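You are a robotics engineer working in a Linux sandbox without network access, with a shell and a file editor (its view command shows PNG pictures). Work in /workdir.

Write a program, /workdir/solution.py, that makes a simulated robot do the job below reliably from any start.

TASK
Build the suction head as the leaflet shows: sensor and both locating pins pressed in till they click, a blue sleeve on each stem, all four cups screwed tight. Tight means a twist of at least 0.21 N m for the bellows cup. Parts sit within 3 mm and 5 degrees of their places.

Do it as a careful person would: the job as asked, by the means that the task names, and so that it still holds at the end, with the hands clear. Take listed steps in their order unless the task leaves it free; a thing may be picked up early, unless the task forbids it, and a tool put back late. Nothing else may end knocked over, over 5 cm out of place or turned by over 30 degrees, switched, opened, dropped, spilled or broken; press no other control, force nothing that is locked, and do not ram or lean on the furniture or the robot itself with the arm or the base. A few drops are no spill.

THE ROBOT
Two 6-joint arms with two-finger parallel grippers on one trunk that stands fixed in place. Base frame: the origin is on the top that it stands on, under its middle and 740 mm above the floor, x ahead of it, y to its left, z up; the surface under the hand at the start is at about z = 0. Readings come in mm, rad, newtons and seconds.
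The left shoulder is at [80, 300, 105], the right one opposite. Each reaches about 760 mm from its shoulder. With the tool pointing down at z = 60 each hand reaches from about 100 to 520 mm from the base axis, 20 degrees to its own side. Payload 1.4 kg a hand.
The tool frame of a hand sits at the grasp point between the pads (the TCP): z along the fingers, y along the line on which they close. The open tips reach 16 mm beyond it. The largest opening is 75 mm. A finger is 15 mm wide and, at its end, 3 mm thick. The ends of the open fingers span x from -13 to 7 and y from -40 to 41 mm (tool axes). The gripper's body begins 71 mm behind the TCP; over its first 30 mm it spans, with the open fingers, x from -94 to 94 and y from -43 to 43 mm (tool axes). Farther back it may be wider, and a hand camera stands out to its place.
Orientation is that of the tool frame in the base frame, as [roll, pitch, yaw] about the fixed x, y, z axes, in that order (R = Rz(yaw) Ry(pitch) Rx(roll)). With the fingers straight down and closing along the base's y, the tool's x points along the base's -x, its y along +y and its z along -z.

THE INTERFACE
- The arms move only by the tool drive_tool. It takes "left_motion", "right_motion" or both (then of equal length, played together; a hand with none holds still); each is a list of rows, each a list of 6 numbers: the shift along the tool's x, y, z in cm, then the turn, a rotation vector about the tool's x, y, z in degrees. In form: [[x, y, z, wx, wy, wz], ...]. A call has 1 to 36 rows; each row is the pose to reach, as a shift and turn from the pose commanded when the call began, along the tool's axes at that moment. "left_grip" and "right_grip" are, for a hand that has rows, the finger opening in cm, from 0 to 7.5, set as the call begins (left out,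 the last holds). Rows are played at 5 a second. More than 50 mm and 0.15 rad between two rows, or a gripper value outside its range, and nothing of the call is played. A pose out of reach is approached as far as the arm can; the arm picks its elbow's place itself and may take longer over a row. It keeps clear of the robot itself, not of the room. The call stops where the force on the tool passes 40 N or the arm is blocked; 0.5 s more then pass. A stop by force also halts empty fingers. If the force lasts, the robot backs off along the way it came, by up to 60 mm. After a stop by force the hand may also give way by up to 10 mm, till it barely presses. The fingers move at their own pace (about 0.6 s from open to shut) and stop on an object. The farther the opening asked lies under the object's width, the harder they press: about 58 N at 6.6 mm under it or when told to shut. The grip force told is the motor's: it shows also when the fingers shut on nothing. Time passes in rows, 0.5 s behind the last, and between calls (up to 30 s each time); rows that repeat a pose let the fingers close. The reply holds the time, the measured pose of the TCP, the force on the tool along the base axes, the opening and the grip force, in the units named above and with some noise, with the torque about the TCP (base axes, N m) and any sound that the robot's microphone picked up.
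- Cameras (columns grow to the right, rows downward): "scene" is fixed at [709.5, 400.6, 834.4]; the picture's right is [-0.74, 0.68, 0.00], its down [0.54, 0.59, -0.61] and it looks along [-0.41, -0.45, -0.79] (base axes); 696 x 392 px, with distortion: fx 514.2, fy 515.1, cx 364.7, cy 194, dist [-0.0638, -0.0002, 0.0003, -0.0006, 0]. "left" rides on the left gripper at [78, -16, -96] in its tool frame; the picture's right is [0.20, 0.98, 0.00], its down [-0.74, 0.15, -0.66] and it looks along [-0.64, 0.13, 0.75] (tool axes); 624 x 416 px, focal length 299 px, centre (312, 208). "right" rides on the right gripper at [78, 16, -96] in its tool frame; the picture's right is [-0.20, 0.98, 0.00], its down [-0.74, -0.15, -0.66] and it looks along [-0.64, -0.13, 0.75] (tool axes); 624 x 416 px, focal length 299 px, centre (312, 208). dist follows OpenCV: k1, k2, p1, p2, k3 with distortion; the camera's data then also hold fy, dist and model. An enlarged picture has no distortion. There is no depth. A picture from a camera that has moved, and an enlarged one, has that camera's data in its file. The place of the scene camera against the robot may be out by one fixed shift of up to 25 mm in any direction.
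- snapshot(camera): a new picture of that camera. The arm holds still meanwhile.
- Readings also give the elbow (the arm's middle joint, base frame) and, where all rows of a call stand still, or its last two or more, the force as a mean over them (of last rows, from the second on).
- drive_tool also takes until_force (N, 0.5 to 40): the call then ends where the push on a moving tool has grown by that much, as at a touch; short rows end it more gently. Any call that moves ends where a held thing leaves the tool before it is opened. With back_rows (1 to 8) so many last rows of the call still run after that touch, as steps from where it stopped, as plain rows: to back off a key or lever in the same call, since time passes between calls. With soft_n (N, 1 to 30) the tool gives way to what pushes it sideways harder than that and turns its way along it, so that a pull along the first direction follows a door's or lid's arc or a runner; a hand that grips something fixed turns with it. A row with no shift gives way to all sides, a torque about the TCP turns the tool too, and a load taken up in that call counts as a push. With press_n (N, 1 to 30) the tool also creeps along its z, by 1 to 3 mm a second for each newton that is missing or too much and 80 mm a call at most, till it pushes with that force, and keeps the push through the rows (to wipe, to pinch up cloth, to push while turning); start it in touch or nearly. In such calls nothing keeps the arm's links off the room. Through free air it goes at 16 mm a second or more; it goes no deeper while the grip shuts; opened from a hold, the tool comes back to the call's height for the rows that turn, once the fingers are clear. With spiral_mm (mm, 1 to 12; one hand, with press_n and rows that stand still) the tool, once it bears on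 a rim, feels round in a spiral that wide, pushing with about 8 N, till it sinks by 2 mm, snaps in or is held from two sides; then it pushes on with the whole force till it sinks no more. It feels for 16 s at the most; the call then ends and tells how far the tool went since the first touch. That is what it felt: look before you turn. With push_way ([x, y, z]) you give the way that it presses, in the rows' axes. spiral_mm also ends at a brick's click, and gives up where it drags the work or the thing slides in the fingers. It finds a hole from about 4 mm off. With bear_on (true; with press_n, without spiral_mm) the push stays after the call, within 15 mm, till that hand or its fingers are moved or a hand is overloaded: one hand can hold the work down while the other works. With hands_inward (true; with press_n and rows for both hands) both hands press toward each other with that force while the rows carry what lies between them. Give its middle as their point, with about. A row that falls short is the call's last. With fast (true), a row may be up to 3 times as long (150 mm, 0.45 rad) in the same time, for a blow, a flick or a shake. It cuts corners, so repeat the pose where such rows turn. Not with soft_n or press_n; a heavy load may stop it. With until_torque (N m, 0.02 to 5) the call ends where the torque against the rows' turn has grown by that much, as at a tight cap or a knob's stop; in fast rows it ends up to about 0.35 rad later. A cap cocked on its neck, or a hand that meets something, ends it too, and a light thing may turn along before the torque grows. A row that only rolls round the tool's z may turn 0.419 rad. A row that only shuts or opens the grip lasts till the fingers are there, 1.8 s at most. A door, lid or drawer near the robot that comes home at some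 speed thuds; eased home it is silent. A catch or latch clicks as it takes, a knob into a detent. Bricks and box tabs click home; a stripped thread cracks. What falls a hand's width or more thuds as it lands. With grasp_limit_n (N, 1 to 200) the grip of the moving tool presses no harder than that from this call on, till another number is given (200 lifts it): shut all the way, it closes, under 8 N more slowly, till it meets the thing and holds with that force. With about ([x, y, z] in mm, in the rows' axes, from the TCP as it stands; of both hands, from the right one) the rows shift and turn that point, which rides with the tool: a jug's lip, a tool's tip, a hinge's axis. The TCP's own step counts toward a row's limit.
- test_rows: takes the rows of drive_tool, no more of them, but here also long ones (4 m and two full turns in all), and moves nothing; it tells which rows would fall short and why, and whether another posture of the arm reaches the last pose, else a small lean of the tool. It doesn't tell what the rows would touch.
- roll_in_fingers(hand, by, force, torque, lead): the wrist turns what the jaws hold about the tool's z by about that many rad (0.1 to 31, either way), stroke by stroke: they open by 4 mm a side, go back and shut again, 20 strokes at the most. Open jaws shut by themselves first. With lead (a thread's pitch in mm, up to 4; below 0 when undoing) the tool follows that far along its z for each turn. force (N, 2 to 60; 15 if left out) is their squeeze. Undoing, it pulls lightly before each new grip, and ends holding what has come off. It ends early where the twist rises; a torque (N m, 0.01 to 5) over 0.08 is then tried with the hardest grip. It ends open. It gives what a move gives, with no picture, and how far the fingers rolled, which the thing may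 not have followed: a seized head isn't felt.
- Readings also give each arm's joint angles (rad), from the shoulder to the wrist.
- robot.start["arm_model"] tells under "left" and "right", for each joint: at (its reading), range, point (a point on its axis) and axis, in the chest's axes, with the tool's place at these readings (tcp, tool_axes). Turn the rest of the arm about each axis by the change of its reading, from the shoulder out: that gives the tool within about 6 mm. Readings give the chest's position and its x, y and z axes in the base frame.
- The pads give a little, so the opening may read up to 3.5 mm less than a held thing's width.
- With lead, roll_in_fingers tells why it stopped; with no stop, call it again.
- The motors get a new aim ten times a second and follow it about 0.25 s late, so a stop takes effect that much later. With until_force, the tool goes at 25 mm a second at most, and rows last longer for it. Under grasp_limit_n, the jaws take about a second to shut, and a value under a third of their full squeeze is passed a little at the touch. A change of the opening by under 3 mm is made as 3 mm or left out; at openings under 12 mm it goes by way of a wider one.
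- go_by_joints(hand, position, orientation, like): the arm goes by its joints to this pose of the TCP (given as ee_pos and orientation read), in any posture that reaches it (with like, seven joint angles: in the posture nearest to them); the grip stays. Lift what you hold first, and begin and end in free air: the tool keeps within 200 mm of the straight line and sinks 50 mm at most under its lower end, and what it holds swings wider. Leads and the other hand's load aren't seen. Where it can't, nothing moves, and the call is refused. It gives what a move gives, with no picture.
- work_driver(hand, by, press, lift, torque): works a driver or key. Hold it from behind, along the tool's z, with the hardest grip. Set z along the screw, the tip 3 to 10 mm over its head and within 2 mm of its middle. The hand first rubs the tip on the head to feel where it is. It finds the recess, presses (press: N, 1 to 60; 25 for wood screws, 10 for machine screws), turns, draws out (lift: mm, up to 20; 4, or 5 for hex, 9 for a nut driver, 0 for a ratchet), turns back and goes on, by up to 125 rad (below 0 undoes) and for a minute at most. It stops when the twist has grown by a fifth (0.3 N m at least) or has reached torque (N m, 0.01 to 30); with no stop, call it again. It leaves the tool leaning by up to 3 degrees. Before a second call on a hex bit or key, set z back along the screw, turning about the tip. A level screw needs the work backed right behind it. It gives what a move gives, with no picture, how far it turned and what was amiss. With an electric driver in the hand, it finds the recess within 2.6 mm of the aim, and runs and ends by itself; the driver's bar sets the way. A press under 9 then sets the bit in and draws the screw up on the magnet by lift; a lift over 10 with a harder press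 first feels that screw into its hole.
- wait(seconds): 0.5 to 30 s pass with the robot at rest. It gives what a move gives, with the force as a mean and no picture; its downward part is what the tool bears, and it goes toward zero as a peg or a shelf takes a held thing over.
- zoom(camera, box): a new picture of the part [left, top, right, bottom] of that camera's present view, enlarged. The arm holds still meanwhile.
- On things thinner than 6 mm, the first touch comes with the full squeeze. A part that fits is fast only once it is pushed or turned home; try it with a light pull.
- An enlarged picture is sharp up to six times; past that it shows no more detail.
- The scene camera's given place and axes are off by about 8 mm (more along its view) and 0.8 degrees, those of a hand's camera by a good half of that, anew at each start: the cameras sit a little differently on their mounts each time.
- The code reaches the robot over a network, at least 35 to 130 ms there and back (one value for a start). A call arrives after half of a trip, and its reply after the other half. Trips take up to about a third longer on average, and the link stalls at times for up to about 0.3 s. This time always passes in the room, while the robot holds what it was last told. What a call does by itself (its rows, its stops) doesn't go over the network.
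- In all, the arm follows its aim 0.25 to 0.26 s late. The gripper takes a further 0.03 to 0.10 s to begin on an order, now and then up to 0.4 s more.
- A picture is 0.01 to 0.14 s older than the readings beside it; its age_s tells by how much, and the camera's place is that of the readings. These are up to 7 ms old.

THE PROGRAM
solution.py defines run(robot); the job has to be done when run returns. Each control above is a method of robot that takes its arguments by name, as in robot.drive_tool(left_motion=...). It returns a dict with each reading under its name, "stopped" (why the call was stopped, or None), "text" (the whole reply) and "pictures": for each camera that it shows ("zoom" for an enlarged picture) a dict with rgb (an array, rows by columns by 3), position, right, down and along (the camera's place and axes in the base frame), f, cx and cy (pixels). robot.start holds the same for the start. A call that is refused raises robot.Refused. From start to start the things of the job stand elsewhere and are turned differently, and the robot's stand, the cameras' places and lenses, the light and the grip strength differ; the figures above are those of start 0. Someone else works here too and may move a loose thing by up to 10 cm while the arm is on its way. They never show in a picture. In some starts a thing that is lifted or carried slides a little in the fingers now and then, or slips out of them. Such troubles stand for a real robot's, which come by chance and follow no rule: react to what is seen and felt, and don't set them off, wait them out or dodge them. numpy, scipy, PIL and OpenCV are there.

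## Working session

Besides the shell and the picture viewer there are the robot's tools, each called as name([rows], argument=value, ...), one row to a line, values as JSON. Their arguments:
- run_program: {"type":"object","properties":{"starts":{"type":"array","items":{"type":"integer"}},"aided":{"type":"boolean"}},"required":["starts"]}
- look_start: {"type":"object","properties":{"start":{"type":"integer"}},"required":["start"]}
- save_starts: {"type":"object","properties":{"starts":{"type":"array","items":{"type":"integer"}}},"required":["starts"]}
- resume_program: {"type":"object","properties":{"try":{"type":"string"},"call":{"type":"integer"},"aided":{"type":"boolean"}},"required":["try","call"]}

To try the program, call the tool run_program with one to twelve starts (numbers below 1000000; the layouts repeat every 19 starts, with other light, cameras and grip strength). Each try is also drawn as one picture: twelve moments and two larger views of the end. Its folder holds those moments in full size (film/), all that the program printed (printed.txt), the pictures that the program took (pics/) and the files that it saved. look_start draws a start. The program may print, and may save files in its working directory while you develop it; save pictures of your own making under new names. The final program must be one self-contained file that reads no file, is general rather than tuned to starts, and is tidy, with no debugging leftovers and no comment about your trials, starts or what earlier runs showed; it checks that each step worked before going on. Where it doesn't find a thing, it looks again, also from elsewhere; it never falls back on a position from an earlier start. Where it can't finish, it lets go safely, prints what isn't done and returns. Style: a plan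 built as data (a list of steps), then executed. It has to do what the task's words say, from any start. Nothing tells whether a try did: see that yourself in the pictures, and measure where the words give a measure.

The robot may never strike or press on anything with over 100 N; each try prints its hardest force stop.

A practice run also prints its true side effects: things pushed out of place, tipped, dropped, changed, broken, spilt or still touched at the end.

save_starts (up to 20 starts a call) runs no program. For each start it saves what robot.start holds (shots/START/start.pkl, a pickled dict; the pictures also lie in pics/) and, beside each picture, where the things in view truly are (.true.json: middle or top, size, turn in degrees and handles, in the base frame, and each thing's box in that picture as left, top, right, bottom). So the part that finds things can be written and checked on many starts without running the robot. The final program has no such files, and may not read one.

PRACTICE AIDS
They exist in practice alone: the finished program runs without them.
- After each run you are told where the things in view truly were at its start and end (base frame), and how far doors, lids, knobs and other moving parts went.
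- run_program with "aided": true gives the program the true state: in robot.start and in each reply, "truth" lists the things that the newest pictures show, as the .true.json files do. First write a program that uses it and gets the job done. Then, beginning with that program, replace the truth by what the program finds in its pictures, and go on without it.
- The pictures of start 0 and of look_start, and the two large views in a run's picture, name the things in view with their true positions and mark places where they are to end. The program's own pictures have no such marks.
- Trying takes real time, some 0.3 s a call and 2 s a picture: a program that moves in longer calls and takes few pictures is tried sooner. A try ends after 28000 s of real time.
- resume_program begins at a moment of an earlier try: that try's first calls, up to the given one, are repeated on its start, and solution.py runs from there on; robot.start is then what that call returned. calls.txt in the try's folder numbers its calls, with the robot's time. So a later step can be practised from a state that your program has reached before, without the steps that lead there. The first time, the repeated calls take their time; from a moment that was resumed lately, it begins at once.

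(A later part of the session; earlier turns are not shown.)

```bash
cd /workdir && cat src/g_arm.py
```

```text
# ---------------------------------------------------------------- one arm

FRICTION = np.array([3.0, 10.5, 9.5, 6.0, 5.0, 6.5]) / 1000
STIFFNESS = np.array([80.0, 80.0, 80.0, 10.0, 10.0, 10.0])
OPEN = 75.0
# What calibration finds: the joints' offsets, the tool's residual pose, and how the whole arm is
# shifted and turned about the place that its TCP has in the reference posture.
REFERENCE = np.array([0, 0.44, 1.35, 1.35, 0, 0])
FAULTS_EXPECTED = np.array([[0, 0.019, 0, 0, 0, 0], [0, 0, -3, 0, -0.007, 0], [0, 0, 1, -0.002, -0.02, 0]])
FAULTS_SPREAD = np.array([[0.007, 0.008, 0.01, 0.045, 0.04, 0.04], [0.6, 0.6, 1.2, 0.004, 0.004, 0.004],
                          [1.5, 1.5, 1.5, 0.005, 0.006, 0.006]])


def frames_for(hand, faults):
    """The poses that go before and behind the arm's ideal one to give the tool's true pose."""
    end = small_pose(faults[1])
    ideal, faulty = tool_of(hand, REFERENCE), tool_of(hand, REFERENCE + faults[0]) @ end
    return pose(ideal[:3, 3]) @ small_pose(faults[2]) @ pose(-faulty[:3, 3]), end


def way_up(height, aside):
    """A shift to this height, which goes all the way aside in its first 12 mm."""
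    return UP * height + np.multiply(aside, min(height / 12, 1))


class Arm:
    """An arm with soft joints. Its postures and poses are true ones: readings plus calibration."""

    def __init__(self, robot, hand):
        self.robot, self.hand = robot, hand
        self.forget_calibration()
        self.heard = ""
        self.take_readings(robot.start)
        self.aim, self.opening = self.read, OPEN
        self.told_mount = inverse(tool_of(hand, self.read)) @ View(robot.start["pictures"][hand]).told
        self.mount, self.mount_fits = self.told_mount, []
        self.held = self.grip = self.taken_with = None

    def forget_calibration(self):
        self.faults, self.sightings = FAULTS_EXPECTED, []
        self.stand, self.end = frames_for(self.hand, self.faults)

    def take_readings(self, reply):
        axes = Rotation.from_euler("xyz", reply[self.hand + "_orientation"]).as_matrix()
        self.read = posture_of(self.hand, pose(reply[self.hand + "_ee_pos"], axes))
        self.width = reply[self.hand + "_width"]
        self.force = np.array(reply[self.hand + "_contact_force"])
        self.torque = np.array(reply[self.hand + "_wrist_torque"])
        self.heard += reply["text"].partition("heard")[2].split("\n")[0]

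    @property
    def posture(self):
        return self.read + self.faults[0]

    @property
    def tool(self):
        return self.tool_in(self.posture)

    def tool_in(self, posture):
        return self.stand @ tool_of(self.hand, posture) @ self.end

    def posture_for(self, tool, tipping=0.0):
        """The posture for the tool's pose, tipped outward by up to so much if need be; or None."""
        axis = unit(np.cross(tool[:3, 3] - BASES[self.hand], UP))
        for angle in np.arange(0, tipping + 1e-6, 2 * DEG):
            tipped = pose(tool[:3, 3], cv2.Rodrigues(axis * angle)[0] @ tool[:3, :3])
            posture = posture_of(self.hand, inverse(self.stand) @ tipped @ inverse(self.end))
            if posture is not None and leeway(posture - self.faults[0]) > 0.03:
                return posture
        return None

    def reach(self, tool):
        """The posture for a pose that has to be reached."""
        posture = self.posture_for(tool)
        if posture is None:
            raise Setback("a pose is out of reach")
        return posture

    def column(self, tool, heights, straight=0.0, aside=(0, 0, 0)):
        """Postures with the tool raised by these heights, unturned up to straight; or None."""
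        postures = []
        for height in heights:
            tipping = 0.5 * DEG * max(height - straight, 0)
            postures.append(self.posture_for(shifted(tool, way_up(height, aside)), tipping))
            if postures[-1] is None:
                return None
        return postures

    def carried(self, opening, kind=None, grip=None):
        """Balls that fill the hand and what it holds."""
        balls = hand_balls(self.hand, opening)
        if kind is not None:
            radius = kind.shape.radius
            axis = np.linspace(0.7 * radius, kind.shape.height - 0.7 * radius, 4)[:, None] * UP
            balls = np.vstack([balls, np.c_[apply(grip, axis), np.full(4, radius)]])
        return np.c_[apply(self.end, balls[:, :3]), balls[:, 3]]

    def fill(self, postures, carried):
        """Centres and radii of the balls that fill the arm in each posture."""
        centres, radii = arm_balls(self.hand, postures, carried)
        return apply(self.stand, centres), radii

    def balls(self, posture=None):
        """Balls that fill the whole arm in a posture, or as it stands."""
        centres, radii = self.fill(self.posture if posture is None else posture, self.carried(self.width))
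        return np.vstack([np.c_[centres[0], radii], [(*BASES[self.hand][:2], 30, 50)]])

    # -- moving

    def rows_to(self, aims):
        back = inverse(tool_of(self.hand, self.aim))
        return [(six_of(back @ tool_of(self.hand, aim)) / np.repeat([10, DEG], 3)).round(4).tolist() for aim in aims]

    def is_let_through(self, path):
        """Whether the robot, which keeps clear of its own body, would let the arm follow the postures."""
        lead_in = np.linspace(self.posture, path[0], 9)[1:]
        text = self.robot.test_rows(**{self.hand + "_motion": self.rows_to([*lead_in, *path] - self.faults[0])})["text"]
        short = re.findall(r"\d+", text.partition("fall short:")[2].partition("(")[0])
        return all(int(row) <= len(lead_in) for row in short)

    def drive(self, aims, opening=None, **options):
        """Commands the joints through these readings, one row each."""
        while len(aims):
            rows = list(itertools.takewhile(lambda row: norm(row[3:]) < 160, self.rows_to(aims[:36])))
            order = {self.hand + "_motion": rows}
            if opening is not None:
                self.opening, order[self.hand + "_grip"], opening = opening, float(opening) / 10, None
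            reply = self.robot.drive_tool(**order, **options)
            self.take_readings(reply)
            self.aim, aims = aims[len(rows) - 1], aims[len(rows):]
            if reply["stopped"]:
                self.aim = self.read + self.lead_for((0, 0, 0), -self.force, -self.torque)
                raise Stop(f"the {self.hand} arm stopped: {reply['stopped']}")

    def follow(self, path, step=24.0, opening=None, push=None, **options):
        """Leads the joints along the postures, each ahead by its friction.

        A push is a further lead of the joints, built up on the way; with one, the hand may be held back.
        """
        start = before = turning = self.posture
        slack = np.clip(self.aim - self.read, -FRICTION, FRICTION)
        lead, aims, way = self.aim - self.read - slack, [], np.sign(slack)
        for goal in path:
            count = int(max(travel(before, goal) / step, np.abs(goal - before).sum() / 0.13)) + 1
            for posture in np.linspace(before, goal, count + 1)[1:]:
                moving = np.abs(posture - before) > 2e-5
                turning = np.where(moving & (np.sign(posture - before) != way), before, turning)
                way = np.where(moving, np.sign(posture - before), way)
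                slack = np.clip(slack + 60 * (posture - before), -FRICTION, FRICTION)
                aims.append(posture - self.faults[0] + slack)
                before = posture
        aims = np.array(aims) + np.linspace(lead, np.zeros(6) if push is None else push, len(aims) + 1)[1:]
        aims = np.clip(aims, LOWEST + [0, 0, -0.05, 0.004, 0.004, 0.004], HIGHEST - 0.004)
        self.drive(self.in_rows(aims) + [aims[-1]], opening, **options)
        if push is None:
            sliding = ((self.posture - turning) * way > 1e-3) & ((self.posture != start) | (turning != start))
            self.aim = self.read + np.where(sliding, way * FRICTION, np.clip(self.aim - self.read, -FRICTION, FRICTION))

    def in_rows(self, aims, step=45.0):
        """The aims, with more between them where one row would be too long."""
        rows = [self.aim]
        for aim in aims:
            change = six_of(inverse(tool_of(self.hand, rows[-1])) @ tool_of(self.hand, aim))
            count = int(max(norm(change[:3]) / step, norm(change[3:]) / 0.14)) + 1
            rows += list(np.linspace(rows[-1], aim, count + 1)[1:])
        return rows[1:]

    def relax(self):
        """Stops bearing on anything."""
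        self.follow([self.posture])

    def set_fingers(self, opening):
        self.drive([self.aim] * 3, opening)
        if opening:
            self.aim = self.read + np.clip(self.aim - self.read, -FRICTION, FRICTION)

    @property
    def is_empty(self):
        return self.opening > 0 or self.width < 5

    def holds(self, kind):
        """Whether the fingers are shut on something as wide as a part of this kind."""
        return self.opening == 0 and abs(self.width + 1.4 - kind.width) < 2.2

    def lead_for(self, point, force=(0, 0, 0), torque=(0, 0, 0)):
        """How far the joints have to be led to bear on a point of the tool with a force and a torque."""
        tool = self.tool

        def motion(posture):
            moved = self.tool_in(posture)
            return np.r_[apply(moved, point) / 1000, six_of(moved @ inverse(tool))[3:]]

        return np.r_[force, torque] @ jacobian(motion, self.posture)[1] / STIFFNESS

    def ease_onto(self, tool):
        """Comes down to the pose so that every joint arrives as it moves when the tool goes on down."""
        ends = self.column(tool, (0, 6))
        if ends is None:
            raise Setback("a pose is out of reach")
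        goal, way = ends[0], ends[0] - ends[1]
        lead_in = np.where(way >= 0, 1, -1) * np.maximum(np.abs(way), 2.5 / LEVERS)
        self.follow([goal - lead_in, goal - 0.5 * lead_in], step=5)
        self.follow([goal], step=3)

    # -- looking

    def look(self, box=None):
        """The hand camera's picture, or an enlargement of a box of it."""
        view = View(picture_from(self.robot, self.hand, box))
        if box is None and len(self.mount_fits) < 3 and self.width > OPEN - 1:
            self.find_mount(view)
        view.camera = self.tool @ self.mount
        for hull in Fingers(self.width).hulls():
            view.block(apply(self.tool, hull), view.f / 150)
        return view

    def find_mount(self, view):
        """Finds how the camera sits on the hand from where it shows the open fingers."""
        fit = find_edges([view], Fingers(OPEN), lambda x: inverse(self.told_mount @ small_pose(x)), np.zeros(6),
                         np.array([3, 3, 5, 0.006, 0.006, 0.006]), grid((9, 1), (9, 1), (12, 4), 0, 0, 0))
        if fit.share > 0.7:
            self.mount_fits.append(fit.x)
            self.mount = self.told_mount @ small_pose(np.median(self.mount_fits, 0))

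    def calibrate(self, plate, spread):
        """Fits the arm's faults and the plate's place to all sightings of the plate; returns that place."""
        def misfit(x):
            stand, end = frames_for(self.hand, x[:18].reshape(3, 6))
            cameras = stand @ links(self.hand, reads + x[:6])[-1] @ end @ self.mount
            errors = inverse(plate @ flat_pose(*x[18:])) @ cameras @ seen
            gaps = np.c_[errors[:, :3, 3] / 0.6, Rotation.from_matrix(errors[:, :3, :3]).as_rotvec() / 0.004]
            return np.r_[(gaps / (1 + np.mean(gaps ** 2, 1, keepdims=True) / 4) ** 0.25).ravel(),
                         (x - np.r_[FAULTS_EXPECTED.ravel(), 0, 0, 0]) / np.r_[FAULTS_SPREAD.ravel(), spread]]

        reads, seen = (np.array(column) for column in zip(*self.sightings))
        x = np.r_[self.faults.ravel(), 0, 0, 0]
        for _ in range(5):
            gaps, slope = jacobian(misfit, x, 1e-6)
            x = x - np.linalg.lstsq(slope, gaps, rcond=None)[0]
        self.faults = x[:18].reshape(3, 6)
        self.stand, self.end = frames_for(self.hand, self.faults)
        DUMP['sightings', self.hand] = (list(self.sightings), self.mount, plate @ flat_pose(*x[18:]))  #DEV
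        return plate @ flat_pose(*x[18:])
```

```bash
cd /workdir && cat src/h_work.py
```

```text
# ---------------------------------------------------------------- the robot at the bench

FLOOR = 62.0
HOVER = 3.0
PLAY = 9.0
REGRIP_COST = 20.0
LEANS = np.array([0, 10, 20, 28, 36, 43, 48, -14, -26]) * DEG
GRIP_POINT = np.array([1.0, 0, 11.0])


def grip_for(kind, lean):
    """The pose in the tool's frame of a standing part that is taken with this lean."""
    axes = hand_axes(0, lean)
    return inverse(pose(UP * (kind.hold + 4 * abs(np.sin(lean))) - axes @ GRIP_POINT, axes))


def perch(swing, roll=0.0, tuck=0.0):
    """A high, drawn-in posture from which the hand camera overlooks the bench."""
    return np.array([swing, -0.1 - tuck, 1.75 + tuck, 1.3, 0, roll])


def is_in_sight(arm, posture, point, obstacles):
    eye = (arm.tool_in(posture) @ arm.mount)[:3, 3]
    return obstacles.distance(np.linspace(point, eye, 20)[1:], 20.0).min() > 0


class Cell:
    """Both arms and the bench: getting about, looking round and measuring."""

    def __init__(self, robot):
        self.robot, self.bench = robot, Bench()
        self.arms = [Arm(robot, hand) for hand in BASES]
        self.homes = {arm: perch(arm.read[0], arm.read[5]) for arm in self.arms}
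        self.scene_fault = np.eye(4)
        self.busy = None

    # -- getting about

    def obstacles(self, arm, without=None):
        found = self.bench.obstacles(without)
        for other in self.arms:
            if other is not arm:
                balls = other.balls(self.homes[other] if other is self.busy else None)
                found.balls = np.vstack([found.balls, balls[balls[:, 3] > 9]])
        return found

    def load(self, arm):
        return arm.carried(max(arm.width, arm.opening), arm.held and arm.held.kind, arm.grip)

    def rise(self, arm, height=None):
        """Lifts the hand by the height, or until it and what it holds are over the things on the table."""
        if height is None:
            balls = self.load(arm)
            height = FLOOR + 12 - (apply(arm.tool @ inverse(arm.end), balls[:, :3])[:, 2] - balls[:, 3]).min()
        heights = np.linspace(0, height, 2 + int(abs(height) / 8))[1:]
        while height > 1 and len(heights):
            path = arm.column(arm.tool, heights, straight=-8)
            if path is not None:
                return arm.follow(path, step=12)
            heights = heights[:-1]

    def go(self, arm, goal, opening=None):
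        """Moves through free air."""
        if self.busy not in (None, arm):
            idle, self.busy = self.busy, None
            self.go(idle, self.homes[idle])
        self.busy = arm
        self.rise(arm)
        obstacles, balls = self.obstacles(arm), self.load(arm)
        if opening is not None and opening > arm.width:
            balls = np.vstack([balls, arm.carried(opening)])
        for wanted in (22, 10):
            way = find_way(lambda q: obstacles.clearance(arm, q, balls, FLOOR), arm.posture, goal, wanted)
            if way is not None:
                arm.follow(way[1:], opening=opening)
                break
        if way is None or norm((arm.tool - arm.tool_in(goal))[:3, 3]) > 25:
            raise Setback(f"the {arm.hand} arm finds no free way")

    def find_home(self, arm):
        """A perch near the arm's present posture that keeps well off everything."""
        postures = np.array([perch(arm.read[0] + swing, arm.read[5], tuck)
                             for swing in np.linspace(-0.6, 0.6, 9) for tuck in (0, 0.12, 0.24)])
        postures = postures[np.abs(postures[:, 0]) < 1.7]
        gaps = self.obstacles(arm).clearance(arm, postures, self.load(arm), FLOOR)
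        return postures[np.argmax(np.minimum(gaps, 40) - 0.06 * travel(postures, arm.posture))]

    def perches(self, arm):
        ahead = bearing(self.bench.plate[:3, 3] - BASES[arm.hand])
        postures = [perch(np.clip(ahead + k * 0.62, -1.7, 1.7)) for k in (-2, -1, 0, 1, 2)]
        gaps = self.obstacles(arm).clearance(arm, np.array(postures), self.load(arm), FLOOR)
        return [posture for posture, gap in zip(postures, gaps) if gap > 25] or [self.homes[arm]]

    # -- looking round

    def block_robot(self, view, arms, grow):
        view.block_balls(MAST, grow - 10)
        for arm in self.arms:
            view.block(patch(38 + grow, 102 + grow, 0, 70) + BASES[arm.hand] * (1, 1, 0))
        for arm in arms:
            view.block_balls(arm.balls(), grow)

    def scene_view(self, box=None):
        view = View(picture_from(self.robot, "scene", box))
        view.camera = view.told @ self.scene_fault
        self.block_robot(view, self.arms, 5)
        return view

    def hand_view(self, arm, box=None):
        view = arm.look(box)
        self.block_robot(view, [other for other in self.arms if other is not arm], 8)
        return view

    def hand_views(self, arm, points, margin=12):
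        """The hand camera's whole picture, and an enlargement of the part that shows the points."""
        whole = self.hand_view(arm)
        return [whole, self.hand_view(arm, whole.box_round(points, margin))]

    def survey_from_above(self):
        view = self.scene_view()
        self.find_fallen(view, self.scene_view, 7.0)
        self.bench.survey(view, 7.0, wide=True)

    def survey_by_hand(self, arm, view):
        if arm.held:
            view.block(apply(arm.tool @ arm.grip, arm.held.kind.shape.hull() * 1.2))
        self.find_fallen(view, lambda box: self.hand_view(arm, box), 4.0)
        self.bench.survey(view, 5.0)

    def find_fallen(self, view, enlarge, doubt):
        """Has a closer look at whatever in the view may be a part that has fallen."""
        bench, blocked = self.bench, view.blocked.copy()
        for spot in bench.unknown_things(view)[:4] if bench.fallen else ():
            close = enlarge(view.box_round(spot + Slab(50, 50, -30, []).hull()))
            for kind in bench.fallen:
                part = bench.recognised(close, kind, spot, doubt)
                if part is not None:
                    bench.fallen.remove(kind)
                    bench.parts.append(part)
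                    break
            if not bench.fallen:
                break
        view.blocked = blocked

    def search(self, wanted):
        """Looks over the bench from more and more places until wanted() gives something; returns that, or None."""
        for arm in sorted(self.arms, key=lambda a: (not a.sightings, a is not self.busy)):
            with suppress(Setback):
                self.calibrate(arm)
                for posture in self.perches(arm) + self.plate_postures(arm, 3):
                    with suppress(Setback):
                        self.go(arm, posture, OPEN)
                    self.survey_from_above()
                    self.survey_by_hand(arm, self.hand_view(arm))
                    found = wanted()
                    if found:
                        return found
        return None

    def look_for_fallen(self, kind):
        self.bench.fallen.append(kind)
        self.search(lambda: kind not in self.bench.fallen)

    def get_ready(self):
        """Finds the plate, calibrates the arm nearer to it and the scene camera, and surveys the bench."""
        for arm in self.arms * 2:
            view = self.scene_view()
            if self.bench.find_plate(view, Colours(view)):
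                break
            arm.follow([self.homes[arm]])
        else:
            raise Setback("the plate and the leaflet are not to be seen")
        main, other = sorted(self.arms, key=lambda arm: norm(self.bench.plate[:3, 3] - BASES[arm.hand]))
        guess = self.bench.plate
        self.bench.set_walls(np.vstack([arm.balls() for arm in self.arms]))
        self.homes = {arm: self.find_home(arm) for arm in self.arms}
        self.go(other, self.homes[other])
        self.calibrate(main)
        self.bench.doubt = 0.0
        with suppress(Setback):
            self.step_aside(main)
        self.calibrate_scene_camera(guess)
        self.survey_from_above()

    def step_aside(self, arm):
        """Perches the arm where it hides least of the plate and its surroundings from the scene camera."""
        def hidden(posture):
            view = View(self.robot.start["pictures"]["scene"])
            view.block_balls(arm.balls(posture), 10)
            return sum(view.read(view.blocked, apply(self.bench.plate, points)).mean()
                       for points in (patch(100, 65, 0, 20), patch(350, 180, -40, 35)))

        self.go(arm, min(self.perches(arm), key=hidden))

    def calibrate_scene_camera(self, guess):
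        """Finds the scene camera's true pose from the plate, which it had shown at the guess."""
        plate, whole = self.bench.plate, self.scene_view()
        close = self.scene_view(whole.box_round(apply(guess, PLATE.hull()), 8))
        x = np.r_[(plate - guess)[:3, 3] @ whole.told[:3, :3], 0, 0, 0]
        self.scene_fault, spread = small_pose(x), np.array([14, 14, 14, 0.008, 0.008, 0.008])

        def place_of(y):
            return inverse(whole.told @ small_pose(y)) @ plate

        x = fit_edges([whole], PLATE, place_of, x, np.zeros(6), spread, (3, 3, 2)).x
        fit = fit_edges([close], PLATE, place_of, x, np.zeros(6), spread, (6, 4, 3, 2))
        log('scene', fit.x[:3], fit.x[3:] / DEG, fit.share)  #DEV
        if fit.share > 0.4:
            self.scene_fault = small_pose(fit.x)

    # -- measuring

    def viewpoints(self, arm, point, count, part=None):
        """Postures that show the point, or the part there, and differ from each other as much as they can."""
        obstacles, postures, chosen = self.obstacles(arm, part), [], []
        ahead = bearing(point - BASES[arm.hand])
        for heading, lean, back, height in itertools.product(
                ahead + np.arange(-90, 91, 30) * DEG, (0, 0.2, 0.4), (30, 90, 150, 220), (128, 163)):
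            position = point * (1, 1, 0) - turn("z", heading)[:, 0] * back + UP * height
            tool = pose(position, hand_axes(heading, lean))
            seen, posture = unit(apply(inverse(tool @ arm.mount), point)), arm.posture_for(tool)
            if posture is not None and leeway(posture) > 0.1 and abs(seen[0]) < 0.3 and -0.42 < seen[1] < -0.08:
                if part is None or is_in_sight(arm, posture, point, obstacles):
                    postures.append(posture)
        if postures:
            gaps = obstacles.clearance(arm, np.array(postures), arm.carried(OPEN), FLOOR)
            postures = np.array(postures)[gaps >= min(15, np.median(gaps))]
            away = -travel(postures, np.median(postures, 0))
            for _ in range(count):
                chosen.append(postures[away.argmax()])
                away = np.min([travel(postures, posture) for posture in chosen], 0)
        return chosen

    def plate_postures(self, arm, count):
        return self.viewpoints(arm, self.bench.plate[:3, 3], count)

    def look_closer(self, part):
        """Measures a part from wherever a hand camera can see it."""
        for arm in sorted(self.arms, key=lambda a: not a.sightings):
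            for posture in self.viewpoints(arm, part.middle, 2, part):
                with suppress(Setback):
                    self.calibrate(arm)
                    self.go(arm, posture, OPEN)
                    if part not in self.bench.parts or self.sight_part(arm, part):
                        return

    def calibrate(self, arm):
        """Shows the plate to the hand camera from several postures, unless that has been done."""
        for posture in self.plate_postures(arm, 12) if len(arm.sightings) < 3 else ():
            with suppress(Setback):
                self.go(arm, posture, OPEN)
                view = self.hand_view(arm)
                if arm.mount_fits:
                    self.sight_plate(arm, [view], rough=len(arm.sightings) < 3)
            if len(arm.sightings) >= 5:
                return
        if len(arm.sightings) < 3:
            raise Setback(f"the {arm.hand} hand's camera does not make out the plate")

    def sight_plate(self, arm, views, rough=False):
        """The plate's pose as these views show it, or None. It also goes into the arm's calibration."""
        expected = inverse(views[0].camera) @ self.bench.plate
        screens = [(arm.held.kind.shape, inverse(self.bench.plate) @ arm.tool @ arm.grip)] if arm.held else []
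        shape = Group([(PLATE, np.eye(4))] + self.bench.fixtures(), screens)
        x, spread = np.zeros(6), np.array([20, 20, 12, 0.05, 0.05, 0.06] if rough else [3, 3, 2, 0.01, 0.01, 0.01])

        def place_of(y):
            return expected @ small_pose(y)

        if rough:
            x = find_edges([views[0].coarse(views[0].orange(), 3)], PLATE, place_of, x, spread,
                           grid((45, 3), (45, 3), (14, 7), 0, 0, (0.12, 0.04)), (5, 4, 3, 2)).x
            fit = fit_edges(views[:1], shape, place_of, x, np.zeros(6), spread, (6, 4, 3, 2))
        else:
            fit = find_edges(views[:1], shape, place_of, x, spread, grid((6, 1), (6, 1), (3, 3), 0, 0, 0), (4, 3, 2), keep=2)
        fit = fit_edges(views, shape, place_of, fit.x, np.zeros(6), spread, (2, 1.5))
        log('  plate', fit.x[:3], fit.x[3:] / DEG, fit.share, fit.count, show=(views, shape, fit))  #DEV
        if fit.share < (0.7 if rough else 0.5) or fit.count < 60:
            return None
        seen = views[0].camera @ fit.place
        if not arm.held or len(arm.sightings) < 14:
            arm.sightings.append((arm.read, fit.place))
            alone = not any(other.sightings for other in self.arms if other is not arm)
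            found = arm.calibrate(self.bench.plate, (30, 30, 0.1) if alone else (1, 1, 0.004))
            self.bench.plate = found if alone else self.bench.plate
            for view in views:
                view.camera = arm.tool @ arm.mount
            seen = views[0].camera @ fit.place
        return seen

    def sight_holder(self, views, reach):
        """Measures where the holder stands; tells whether it was made out."""
        bench, camera = self.bench, views[0].camera
        expected = inverse(camera) @ shifted(bench.holder, UP * (HOLDER_TOP - bench.holder[2, 3]))
        stock = [part for part in bench.parts if part.slot is not None]
        group = Group([(HOLDER, np.eye(4))] + [(part.kind.shape, pose((part.slot, 0, -HOLDER_DEPTH))) for part in stock],
                      bench.screens(bench.holder, stock))
        fit = find_edges(views[:1], group, lambda x: expected @ flat_pose(x[0], x[1], x[3], x[2]), np.zeros(4),
                         np.array([reach, reach, 1.2, 0.08]), grid((reach, 1), (reach, 1), (3, 3), (0.004 * reach, 0.02)),
                         shows=lambda points: apply(camera, points)[:, 2] > 0)
        log('  holder', fit.x, fit.share, fit.count, show=(views, group, fit))  #DEV
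        bench.holder_missed = fit.share <= 0.4
        if fit.share > 0.4:
            bench.set_holder(camera @ fit.place, 2.0)
        return fit.share > 0.4

    def sight_part(self, arm, part):
        """Measures where a loose part rests; tells whether it was made out."""
        def place_of(x):
            return inverse(views[0].camera) @ part.kind.resting(spot + x[:3], part.heading + x[3], part.tip)

        views, reach = self.hand_views(arm, part.hull(), 12 + 2 * part.doubt), 4 + 2.5 * part.doubt
        made_out = part.slot is None or self.sight_holder(views, reach)
        if made_out:
            shape = Group([(part.kind.shape, np.eye(4))], self.bench.screens(part.place, [part]))
            if part.slot is None:
                spot, low = np.r_[part.spot[:2], PLATE_TOP * (part.spot[2] > 30)], -9
                trials = grid((reach, 0.6), (reach, 0.6), (2, 2), (0.1 * part.lying, 0.05))
            else:
                spot, low, reach, trials = part.spot, HOLDER_TOP - 2, 1.0, grid(0, 0, 0, 0)
            fit = find_edges(views, shape, place_of, np.zeros(4), np.array([reach, reach, 0.6, 0.1 * part.lying + 1e-4]),
                             trials, shows=lambda points: apply(views[0].camera, points)[:, 2] > low)
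            log('  part', part.kind.name, part.spot, part.tip, fit.x, fit.share, fit.count, show=(views, shape, fit))  #DEV
            made_out = fit.share > 0.48 and fit.count > 30
        if made_out:
            part.spot, part.heading, part.doubt = spot + fit.x[:3], part.heading + fit.x[3], 1.0
            self.bench.block_parts(views[0], [part])
        self.survey_by_hand(arm, views[0])
        return made_out

    def sight_grip(self, arm, views):
        """Measures how the part sits in the fingers; tells whether it was made out or is merely hidden."""
        def shows(points):
            x, y, z = apply(arm.mount, points).T
            return (np.abs(y) < arm.width / 2 - 1.5) | (z > Fingers.TIP + 2) | (z < -8)

        def place_of(x):
            return inverse(arm.mount) @ arm.taken_with @ hold @ small_pose(np.r_[x, 0]) @ inverse(hold)

        hold = pose(UP * arm.held.kind.hold)
        shape = Group([(arm.held.kind.shape, np.eye(4))], self.bench.screens(arm.tool @ arm.grip, ()))
        hidden = [view.blocked for view in views]
        for view in views:
            view.blocked = np.zeros_like(view.blocked)
        fit = find_edges(views[::-1], shape, place_of, np.zeros(5), np.array([0.6, 0.25, 0.6, 0.003, 0.005]),
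                         grid((2, 0.5), 0, (2, 0.5), 0, 0), shows=shows, keep=2)
        slid = find_edges(views[::-1], shape, place_of, np.zeros(5), np.array([5, 0.3, 8, 0.005, 0.08]),
                          grid((8, 0.7), 0, (16, 0.7), 0, (0.2, 0.04)), shows=shows, keep=4)
        for view, blocked in zip(views, hidden):
            view.blocked = blocked
        log('  grip', fit.x[:3], fit.x[3:] / DEG, fit.share, fit.count, '|', slid.x[:3], slid.x[3:] / DEG, slid.share, show=(views, shape, fit))  #DEV
        if fit.shown < 50:
            return True
        if slid.share > max(fit.share + 0.08, 0.5):
            log('! slid', slid.x[:3], slid.x[3:] / DEG, fit.share, slid.share, show=(views, shape, slid))  #DEV
            fit, arm.taken_with = slid, arm.mount @ slid.place
        if fit.share > 0.45:
            arm.grip = arm.mount @ fit.place
        return fit.share > 0.45
```

```bash
cd /workdir && cat src/i_job.py
```

```text
# ---------------------------------------------------------------- taking parts and setting them down

@dataclass
class Grasp:
    """A way to hold a part where it rests: its pose in the tool's frame, and how it is turned on the bench.

    With a slant, the hand comes in from so far ahead and draws the part out that way.
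    """
    arm: Arm
    part: Part
    grip: np.ndarray
    heading: float
    tip: float
    slant: float = 0.0
    opening: float = 0.0
    cost: float = 0.0

    def place(self):
        heading = self.part.heading + np.pi * (self.tip < 0) if self.part.lying else self.heading
        return self.part.kind.resting(self.part.spot, heading, self.tip)

    def aside(self):
        return self.slant * turn("z", self.heading)[:, 0]

    def tool(self, height=0.0):
        """The tool's pose at a height on its way to the part."""
        return shifted(self.place() @ inverse(self.grip), way_up(height, self.aside()))

    def clear(self):
        """How far the hand has to rise for its fingertips to be over the part."""
        return self.part.top + 6 - apply(self.tool(), (0, 0, Fingers.TIP))[2]

    def path(self):
        """Postures from the grasp up to the one over it from which the part is measured; or None."""
        clear = self.clear()
        over = max(FLOOR + 14 + Fingers.TIP - self.tool()[2, 3], clear + 3)
        return self.arm.column(self.tool(), (0, clear / 2, clear, (clear + over) / 2, over), clear - 2, self.aside())

    def lifts_freely(self, obstacles):
        """Whether the part gets no nearer to anything on its way up than it is where it rests."""
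        shape = self.part.kind.shape
        axis = apply(self.place(), np.linspace(0.6 * shape.radius, shape.height - 0.6 * shape.radius, 3)[:, None] * UP)
        ways = np.array([way_up(height, self.aside()) for height in range(0, 72, 4)])
        gaps = obstacles.distance(axis + ways[:, None], 40.0).min(1) - shape.radius
        return gaps.min() > min(gaps[0] - 0.5, 2)


def lean_of(grip):
    return np.arctan2(grip[2, 0], -grip[2, 2])


def strain(gap, posture):
    """How awkward a posture is that keeps this gap."""
    return 12 / max(gap, 0.5) + 10 * max(0.15 - leeway(posture), 0) + 0.15 * abs(posture[5])


def headings_at(arm, position, step):
    """Headings of the hand at a position, in the order in which a screw is turned in."""
    return bearing(position - BASES[arm.hand]) - np.arange(-132, 133, step) * DEG


def attitudes(arm, part, step):
    """The headings from which a part may be taken, each with the angle by which it is tipped that way."""
    if part.lying:
        return [(part.heading, np.pi / 2), (part.heading + np.pi, -np.pi / 2)]
    return [(heading, part.tip) for heading in headings_at(arm, part.spot, step)]


def rated(grasp, obstacles):
    """The grasp with the opening that suits it and its cost, or None if there is no room for it."""
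    arm, part, path = grasp.arm, grasp.part, grasp.path()
    for play in (14, 8) if path is not None else ():
        gap = obstacles.clearance(arm, np.array(path), arm.carried(part.kind.width + play)).min()
        if gap > 1.5 and grasp.lifts_freely(obstacles):
            blind = [not is_in_sight(arm, posture, part.middle, obstacles) for posture in (path[2], path[-1])]
            grasp.cost = strain(gap, path[0]) + 6 / play + 4 * blind[0] + 12 * blind[1] + 0.07 * abs(grasp.slant)
            grasp.opening = part.kind.width + play
            return grasp
    return None


class Handling(Cell):
    """Choosing parts, taking them and setting them down."""

    def seat_path(self, arm, step, grip, heading):
        """Postures with a part held thus at home, over its seat, and well clear of it; or None."""
        kind = step.kind
        tool = pose(apply(self.bench.plate, (*step.seat, kind.home)), turn("z", heading)) @ inverse(grip)
        rise = kind.mouth - kind.home + HOVER + 6
        return arm.column(tool, (0, rise, rise + 22), straight=rise)

    def seat_strains(self, arm, step, grip, headings):
        """How awkward it is at each heading to fit a part held thus; infinite where it can't be done."""
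        kind, obstacles = step.kind, self.obstacles(arm, step.seat)
        foot = apply(self.bench.plate, (*step.seat, kind.mouth + HOVER + 3))
        balls, strains = arm.carried(kind.width + PLAY), []
        for heading in headings:
            path = self.seat_path(arm, step, grip, heading)
            gap = -1 if path is None else obstacles.clearance(arm, np.array(path), balls[balls[:, 3] > 2.5]).min()
            blind = gap > 3 and not is_in_sight(arm, path[1], foot, obstacles)
            strains.append(strain(gap, path[1]) + 2 * blind if gap > 3 else np.inf)
        return np.array(strains)

    def best_heading(self, arm, step, grip, least_steps=0):
        """The cost of fitting a part held thus, the heading to do it at, and how far the hand can turn from it."""
        headings = headings_at(arm, apply(self.bench.plate, (*step.seat, 0)), 8)
        strains = self.seat_strains(arm, step, grip, headings)
        if step.kind is not CUPS:
            return strains.min(), headings[strains.argmin()], 0.0
        spans = [(first, last) for first, last in itertools.product(range(len(headings)), repeat=2)
                 if least_steps <= last - first <= 18]
        costs = [strains[first:last + 1].max() + 30 / max(last - first, 3) for first, last in spans]
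        first, last = spans[int(np.argmin(costs))]
        return min(costs), headings[first], headings[first] - headings[last]

    def fitting_costs(self, step):
        """A function that gives the cost of fitting the step's part with an arm and a lean."""
        @functools.lru_cache(None)
        def cost(arm, lean):
            fitting = self.best_heading(arm, step, grip_for(step.kind, lean))[0]
            return min(fitting, REGRIP_COST) + 10 * abs(wrapped(lean)) + 4 * (not arm.sightings)

        return cost

    def choices(self, parts, arms, fitting, thorough=False):
        """Grasps on the parts, the best first; they may call for setting the part down.

        A thorough choice has more headings and slanted ways, and leaves out no costly ones.
        """
        options = []
        for arm, part in itertools.product(arms, parts):
            if norm((part.spot - BASES[arm.hand])[:2]) > 720 or arm in part.barred:
                continue
            obstacles = self.obstacles(arm, part)
            slants = (0, 18, -18, 36, -36) if thorough and part.slot is None else (0,)
            for lean, (heading, tip) in itertools.product(LEANS, attitudes(arm, part, 6 if thorough else 12)):
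                least = fitting(arm, lean + tip) + 3 * part.failures
                if thorough or least < min((option.cost for option in options), default=np.inf):
                    grip = grip_for(part.kind, lean + tip)
                    for grasp in filter(None, (rated(Grasp(arm, part, grip, heading, tip, s), obstacles) for s in slants)):
                        grasp.cost += least
                        options.append(grasp)
                        if grasp.cost < least + 3:
                            break
        return sorted(options, key=lambda grasp: grasp.cost)

    def choose(self, step):
        """The best grasp for the step, or None. A part that lies on the plate comes first."""
        parts, fitting = [part for part in self.bench.parts if part.kind is step.kind], self.fitting_costs(step)
        for group in ([part for part in parts if part.spot[2] > 30], parts):
            options = self.choices(group, self.arms, fitting)
            if not options or options[0].cost > 13:
                options = self.choices(group, self.arms, fitting, thorough=True)
            if options:
                return options[0]
        return None

    def choose_measured(self, step):
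        """Like choose, after a closer look at the parts whose places are in doubt."""
        doubtful = [part for part in self.bench.parts if part.kind is step.kind and part.doubt > 2]
        for part in doubtful:
            self.look_closer(part)
        return self.choose(step) if doubtful else None

    def fetch(self, step):
        """The arm that holds a part for the step in a way that lets it be fitted."""
        for _ in range(4):
            if not (self.busy and self.busy.held):
                self.survey_from_above()
                grasp = self.choose(step) or self.choose_measured(step) or self.search(lambda: self.choose(step))
                if grasp is None:
                    self.bench.forget_doubtful()
                    raise Setback(f"no {step.kind.name} is to be found within reach")
                self.take(self.approach(step, grasp))
            if self.best_heading(self.busy, step, self.busy.grip)[0] < np.inf:
                return self.busy
            self.set_down(self.busy, step)
        raise Setback(f"the {step.kind.name} cannot be held so as to fit it")

    def approach(self, step, grasp):
        """Measures the part from above; returns this grasp, or a better one for the part as it then is known."""
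        arm, part, name = grasp.arm, grasp.part, grasp.part.kind.name
        log(name, arm.hand, part.spot.round(), 'lean', round(lean_of(grasp.grip) / DEG), 'tip', round(grasp.tip / DEG), 'slant', grasp.slant, 'heading', round(grasp.heading / DEG), 'cost', grasp.cost)  #DEV
        part.failures += 1
        self.calibrate(arm)
        self.go(arm, self.free_path(grasp)[-1], grasp.opening)
        if not self.sight_part(arm, part) and not (part in self.bench.parts and self.sight_part(arm, part)):
            self.look_again(arm, part)
            raise Setback(f"the {name} is not as it was")
        if self.is_feasible(grasp):
            return grasp
        for grasp in filter(self.is_feasible, self.choices([part], [arm], self.fitting_costs(step), True)[:150]):
            log('! other grasp', round(lean_of(grasp.grip) / DEG), 'heading', round(grasp.heading / DEG), 'slant', grasp.slant, 'cost', grasp.cost)  #DEV
            self.go(arm, grasp.path()[-1], grasp.opening)
            return grasp
        part.barred += (arm,)
        raise Setback(f"the {arm.hand} hand cannot get at the {name}")

    def look_again(self, arm, part):
        """Finds out whether a part that was not made out rests in another way than was thought."""
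        bench = self.bench
        if part.slot is not None and bench.holder_missed:
            self.search(lambda: not bench.holder_missed)
        elif part.slot is None and part in bench.parts:
            bench.parts.remove(part)
            view = self.hand_views(arm, part.spot + Slab(50, 50, -30, []).hull())[1]
            found = bench.recognised(view, part.kind, np.r_[part.spot[:2], PLATE_TOP * (part.spot[2] > 30)], 3.0)
            if found is not None:
                part.spot, part.heading, part.tip, part.doubt = found.spot, found.heading, found.tip, found.doubt
            if found is not None or part.kind in (SLEEVES, CUPS) and not part.tip:
                bench.parts.append(part)
            else:
                bench.fallen.append(part.kind)

    def is_free(self, grasp):
        arm, path = grasp.arm, grasp.path()
        obstacles = self.obstacles(arm, grasp.part)
        return (path is not None and grasp.lifts_freely(obstacles)
                and obstacles.clearance(arm, np.array(path), arm.carried(grasp.opening)).min() > 0.5)

    def is_feasible(self, grasp):
        """Whether the grasp's path is free, also of the robot's body if the hand is a little off."""
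        if not self.is_free(grasp):
            return False
        arm = grasp.arm
        near = [arm.posture_for(shifted(grasp.tool(), 4 * turn("z", k * np.pi / 2)[:, 0] - 3 * UP)) for k in range(4)]
        return arm.is_let_through(grasp.path()[::-1] + [posture for posture in near if posture is not None])

    def free_path(self, grasp):
        """The grasp's path, if it is still free as the bench is known now."""
        if not self.is_free(grasp):
            raise Setback(f"the way to the {grasp.part.kind.name}'s place is not free")
        return grasp.path()

    def poise(self, grasp):
        """Corrects the hand's place until the open fingers stand just over the part."""
        arm, part = grasp.arm, grasp.part
        for attempt in range(5):
            self.free_path(grasp)
            arm.ease_onto(grasp.tool(grasp.clear() - 2))
            if is_in_sight(arm, arm.posture, part.middle, self.obstacles(arm, part)) and not self.sight_part(arm, part):
                raise Setback(f"the {part.kind.name} is no longer under the fingers")
            log('  poised', (arm.tool - grasp.tool(grasp.clear() - 2))[:3, 3])  #DEV
            if norm((grasp.tool(grasp.clear() - 2) - arm.tool)[:2, 3]) < 1.5 + 0.4 * attempt:
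                return
        raise Setback(f"the hand does not come to rest over the {part.kind.name}")

    def take(self, grasp):
        """Comes down round the part, grips it and lifts it."""
        arm, part, name = grasp.arm, grasp.part, grasp.part.kind.name
        self.poise(grasp)
        path = self.free_path(grasp)
        try:
            arm.follow([arm.reach(grasp.tool(height)) for height in np.linspace(grasp.clear() - 6, 0, 7)], step=6)
            log('  down', (arm.tool - grasp.tool())[:3, 3], arm.force)  #DEV
            if 4.5 < (arm.tool - grasp.tool())[2, 3] < 12:
                arm.follow(path[:1], step=3, push=0.5 * (path[0] - arm.posture))
                log('  down', (arm.tool - grasp.tool())[:3, 3], arm.force)  #DEV
            if (arm.tool - grasp.tool())[2, 3] > 6.5:
                raise Setback(f"the fingers do not get down round the {name}")
            arm.set_fingers(0)
            log('  closed', arm.width, arm.force)  #DEV
            if not arm.holds(part.kind):
                arm.set_fingers(grasp.opening)
                raise Setback(f"the fingers did not close on the {name}")
            grip = inverse(arm.tool) @ grasp.place()
            arm.held, arm.grip = part, shifted(grip, (0, -apply(grip, UP * part.kind.hold)[1], 0))
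            arm.taken_with = arm.grip
            self.bench.parts.remove(part)
            self.bench.ground.append(part.spot[:2])
        finally:
            if grasp.slant:
                arm.follow(path[1:-1], step=8)
        self.rise(arm)

    def free_spots(self, arm):
        """Places on the table with room round them, those in easy reach of both this arm and the plate first."""
        bench = self.bench
        fitter = min(BASES.values(), key=lambda base: norm(bench.plate[:3, 3] - base))
        table = cv2.convexHull(np.float32(bench.ground + [bench.plate[:2, 3]] + [p.spot[:2] for p in bench.parts]))
        spots = apply(bench.plate, patch(360, 210, -PLATE_TOP, 40))
        room = self.obstacles(arm).distance(spots + 25 * UP, 110.0)
        inside = np.array([cv2.pointPolygonTest(table, tuple(spot[:2]), True) for spot in spots])
        cost = np.abs(norm(spots - fitter) - 370) + 0.3 * norm(spots - BASES[arm.hand]) - 2 * room
        return [spots[k] for k in cost.argsort() if room[k] > 45 and inside[k] > 0]

    def ways_to_set_down(self, arm):
        """Grasps that set the held part on the table, upright if it can be, the easiest of each spot first.

        A sleeve or a cup may be let go a little tipped; it then falls into place.
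        """
        kind, lean, obstacles = arm.held.kind, lean_of(arm.grip), self.obstacles(arm)
        tips = np.array([0, 10, -10, 18, -18, 90, -90, 74, -74] if kind in (SLEEVES, CUPS) else [0, 90, -90]) * DEG
        spots = self.free_spots(arm)[:24]
        for tip, spot in itertools.product(tips[np.abs(wrapped(lean - tips) - 3 * DEG) < 50 * DEG], spots):
            options = []
            for heading in headings_at(arm, spot, 12):
                part = Part(kind, spot, 4.0, heading + np.pi * (tip < 0), np.pi / 2 * (abs(tip) > 1), None, arm.held.failures - 1)
                options.append(rated(Grasp(arm, part, arm.grip, heading, tip), obstacles))
            yield from sorted(filter(None, options), key=lambda grasp: grasp.cost)[:None if abs(tip) > 1 else 1]

    def set_down(self, arm, step=None):
        """Sets the held part on the table, so that it can be taken with a better grip for the step."""
        def is_gain(grasp):
            again = self.choices([grasp.part], self.arms, fitting)
            return bool(again) and (again[0].cost < REGRIP_COST + 3 * grasp.part.failures
                                    or abs(lean_of(again[0].grip)) < abs(lean_of(arm.grip)) - 20 * DEG)

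        fitting = step and self.fitting_costs(step)
        grasp = next((grasp for grasp in self.ways_to_set_down(arm) if step is None or is_gain(grasp)), None)
        if grasp is None:
            raise Setback(f"there is no place to set the {arm.held.kind.name} down")
        log('! set down', grasp.part.spot, 'heading', round(grasp.heading / DEG), 'tip', round(grasp.tip / DEG))  #DEV
        self.go(arm, grasp.path()[-1])
        views = self.hand_views(arm, apply(arm.tool @ arm.grip, arm.held.kind.shape.hull()))
        self.survey_by_hand(arm, views[0])
        self.sight_grip(arm, views)
        grasp.grip = arm.grip
        self.free_path(grasp)
        arm.ease_onto(grasp.tool(8))
        self.lower(arm, pose(grasp.place()[:3, 3]), 0.5, force=2.5)
        self.let_go(arm, grasp.part.kind)
        self.bench.parts.append(grasp.part)
        self.rise(arm)

    def depth(self, arm, mouth):
        """How far the foot of the held part is under a pose."""
        return -(inverse(mouth) @ arm.tool @ arm.grip)[2, 3]

    def lower(self, arm, mouth, depth, force=0.0):
        """Leads the part's foot so deep under the pose, and bears on it with a force."""
        way, down = depth - self.depth(arm, mouth), -mouth[:3, 2]
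        path = [arm.reach(shifted(arm.tool, down * part)) for part in np.linspace(0, way, 2 + int(abs(way) / 6))[1:]]
        arm.follow(path, step=3, push=arm.lead_for(arm.grip[:3, 3], down * force))
        log('  lowered', depth, force, (inverse(mouth) @ arm.tool @ arm.grip)[:3, 3], (inverse(mouth) @ arm.tool @ arm.grip)[:2, 2] / DEG, arm.force, arm.heard)  #DEV

    def let_go(self, arm, kind):
        arm.relax()
        arm.set_fingers(kind.width + PLAY)
        arm.held = None
```

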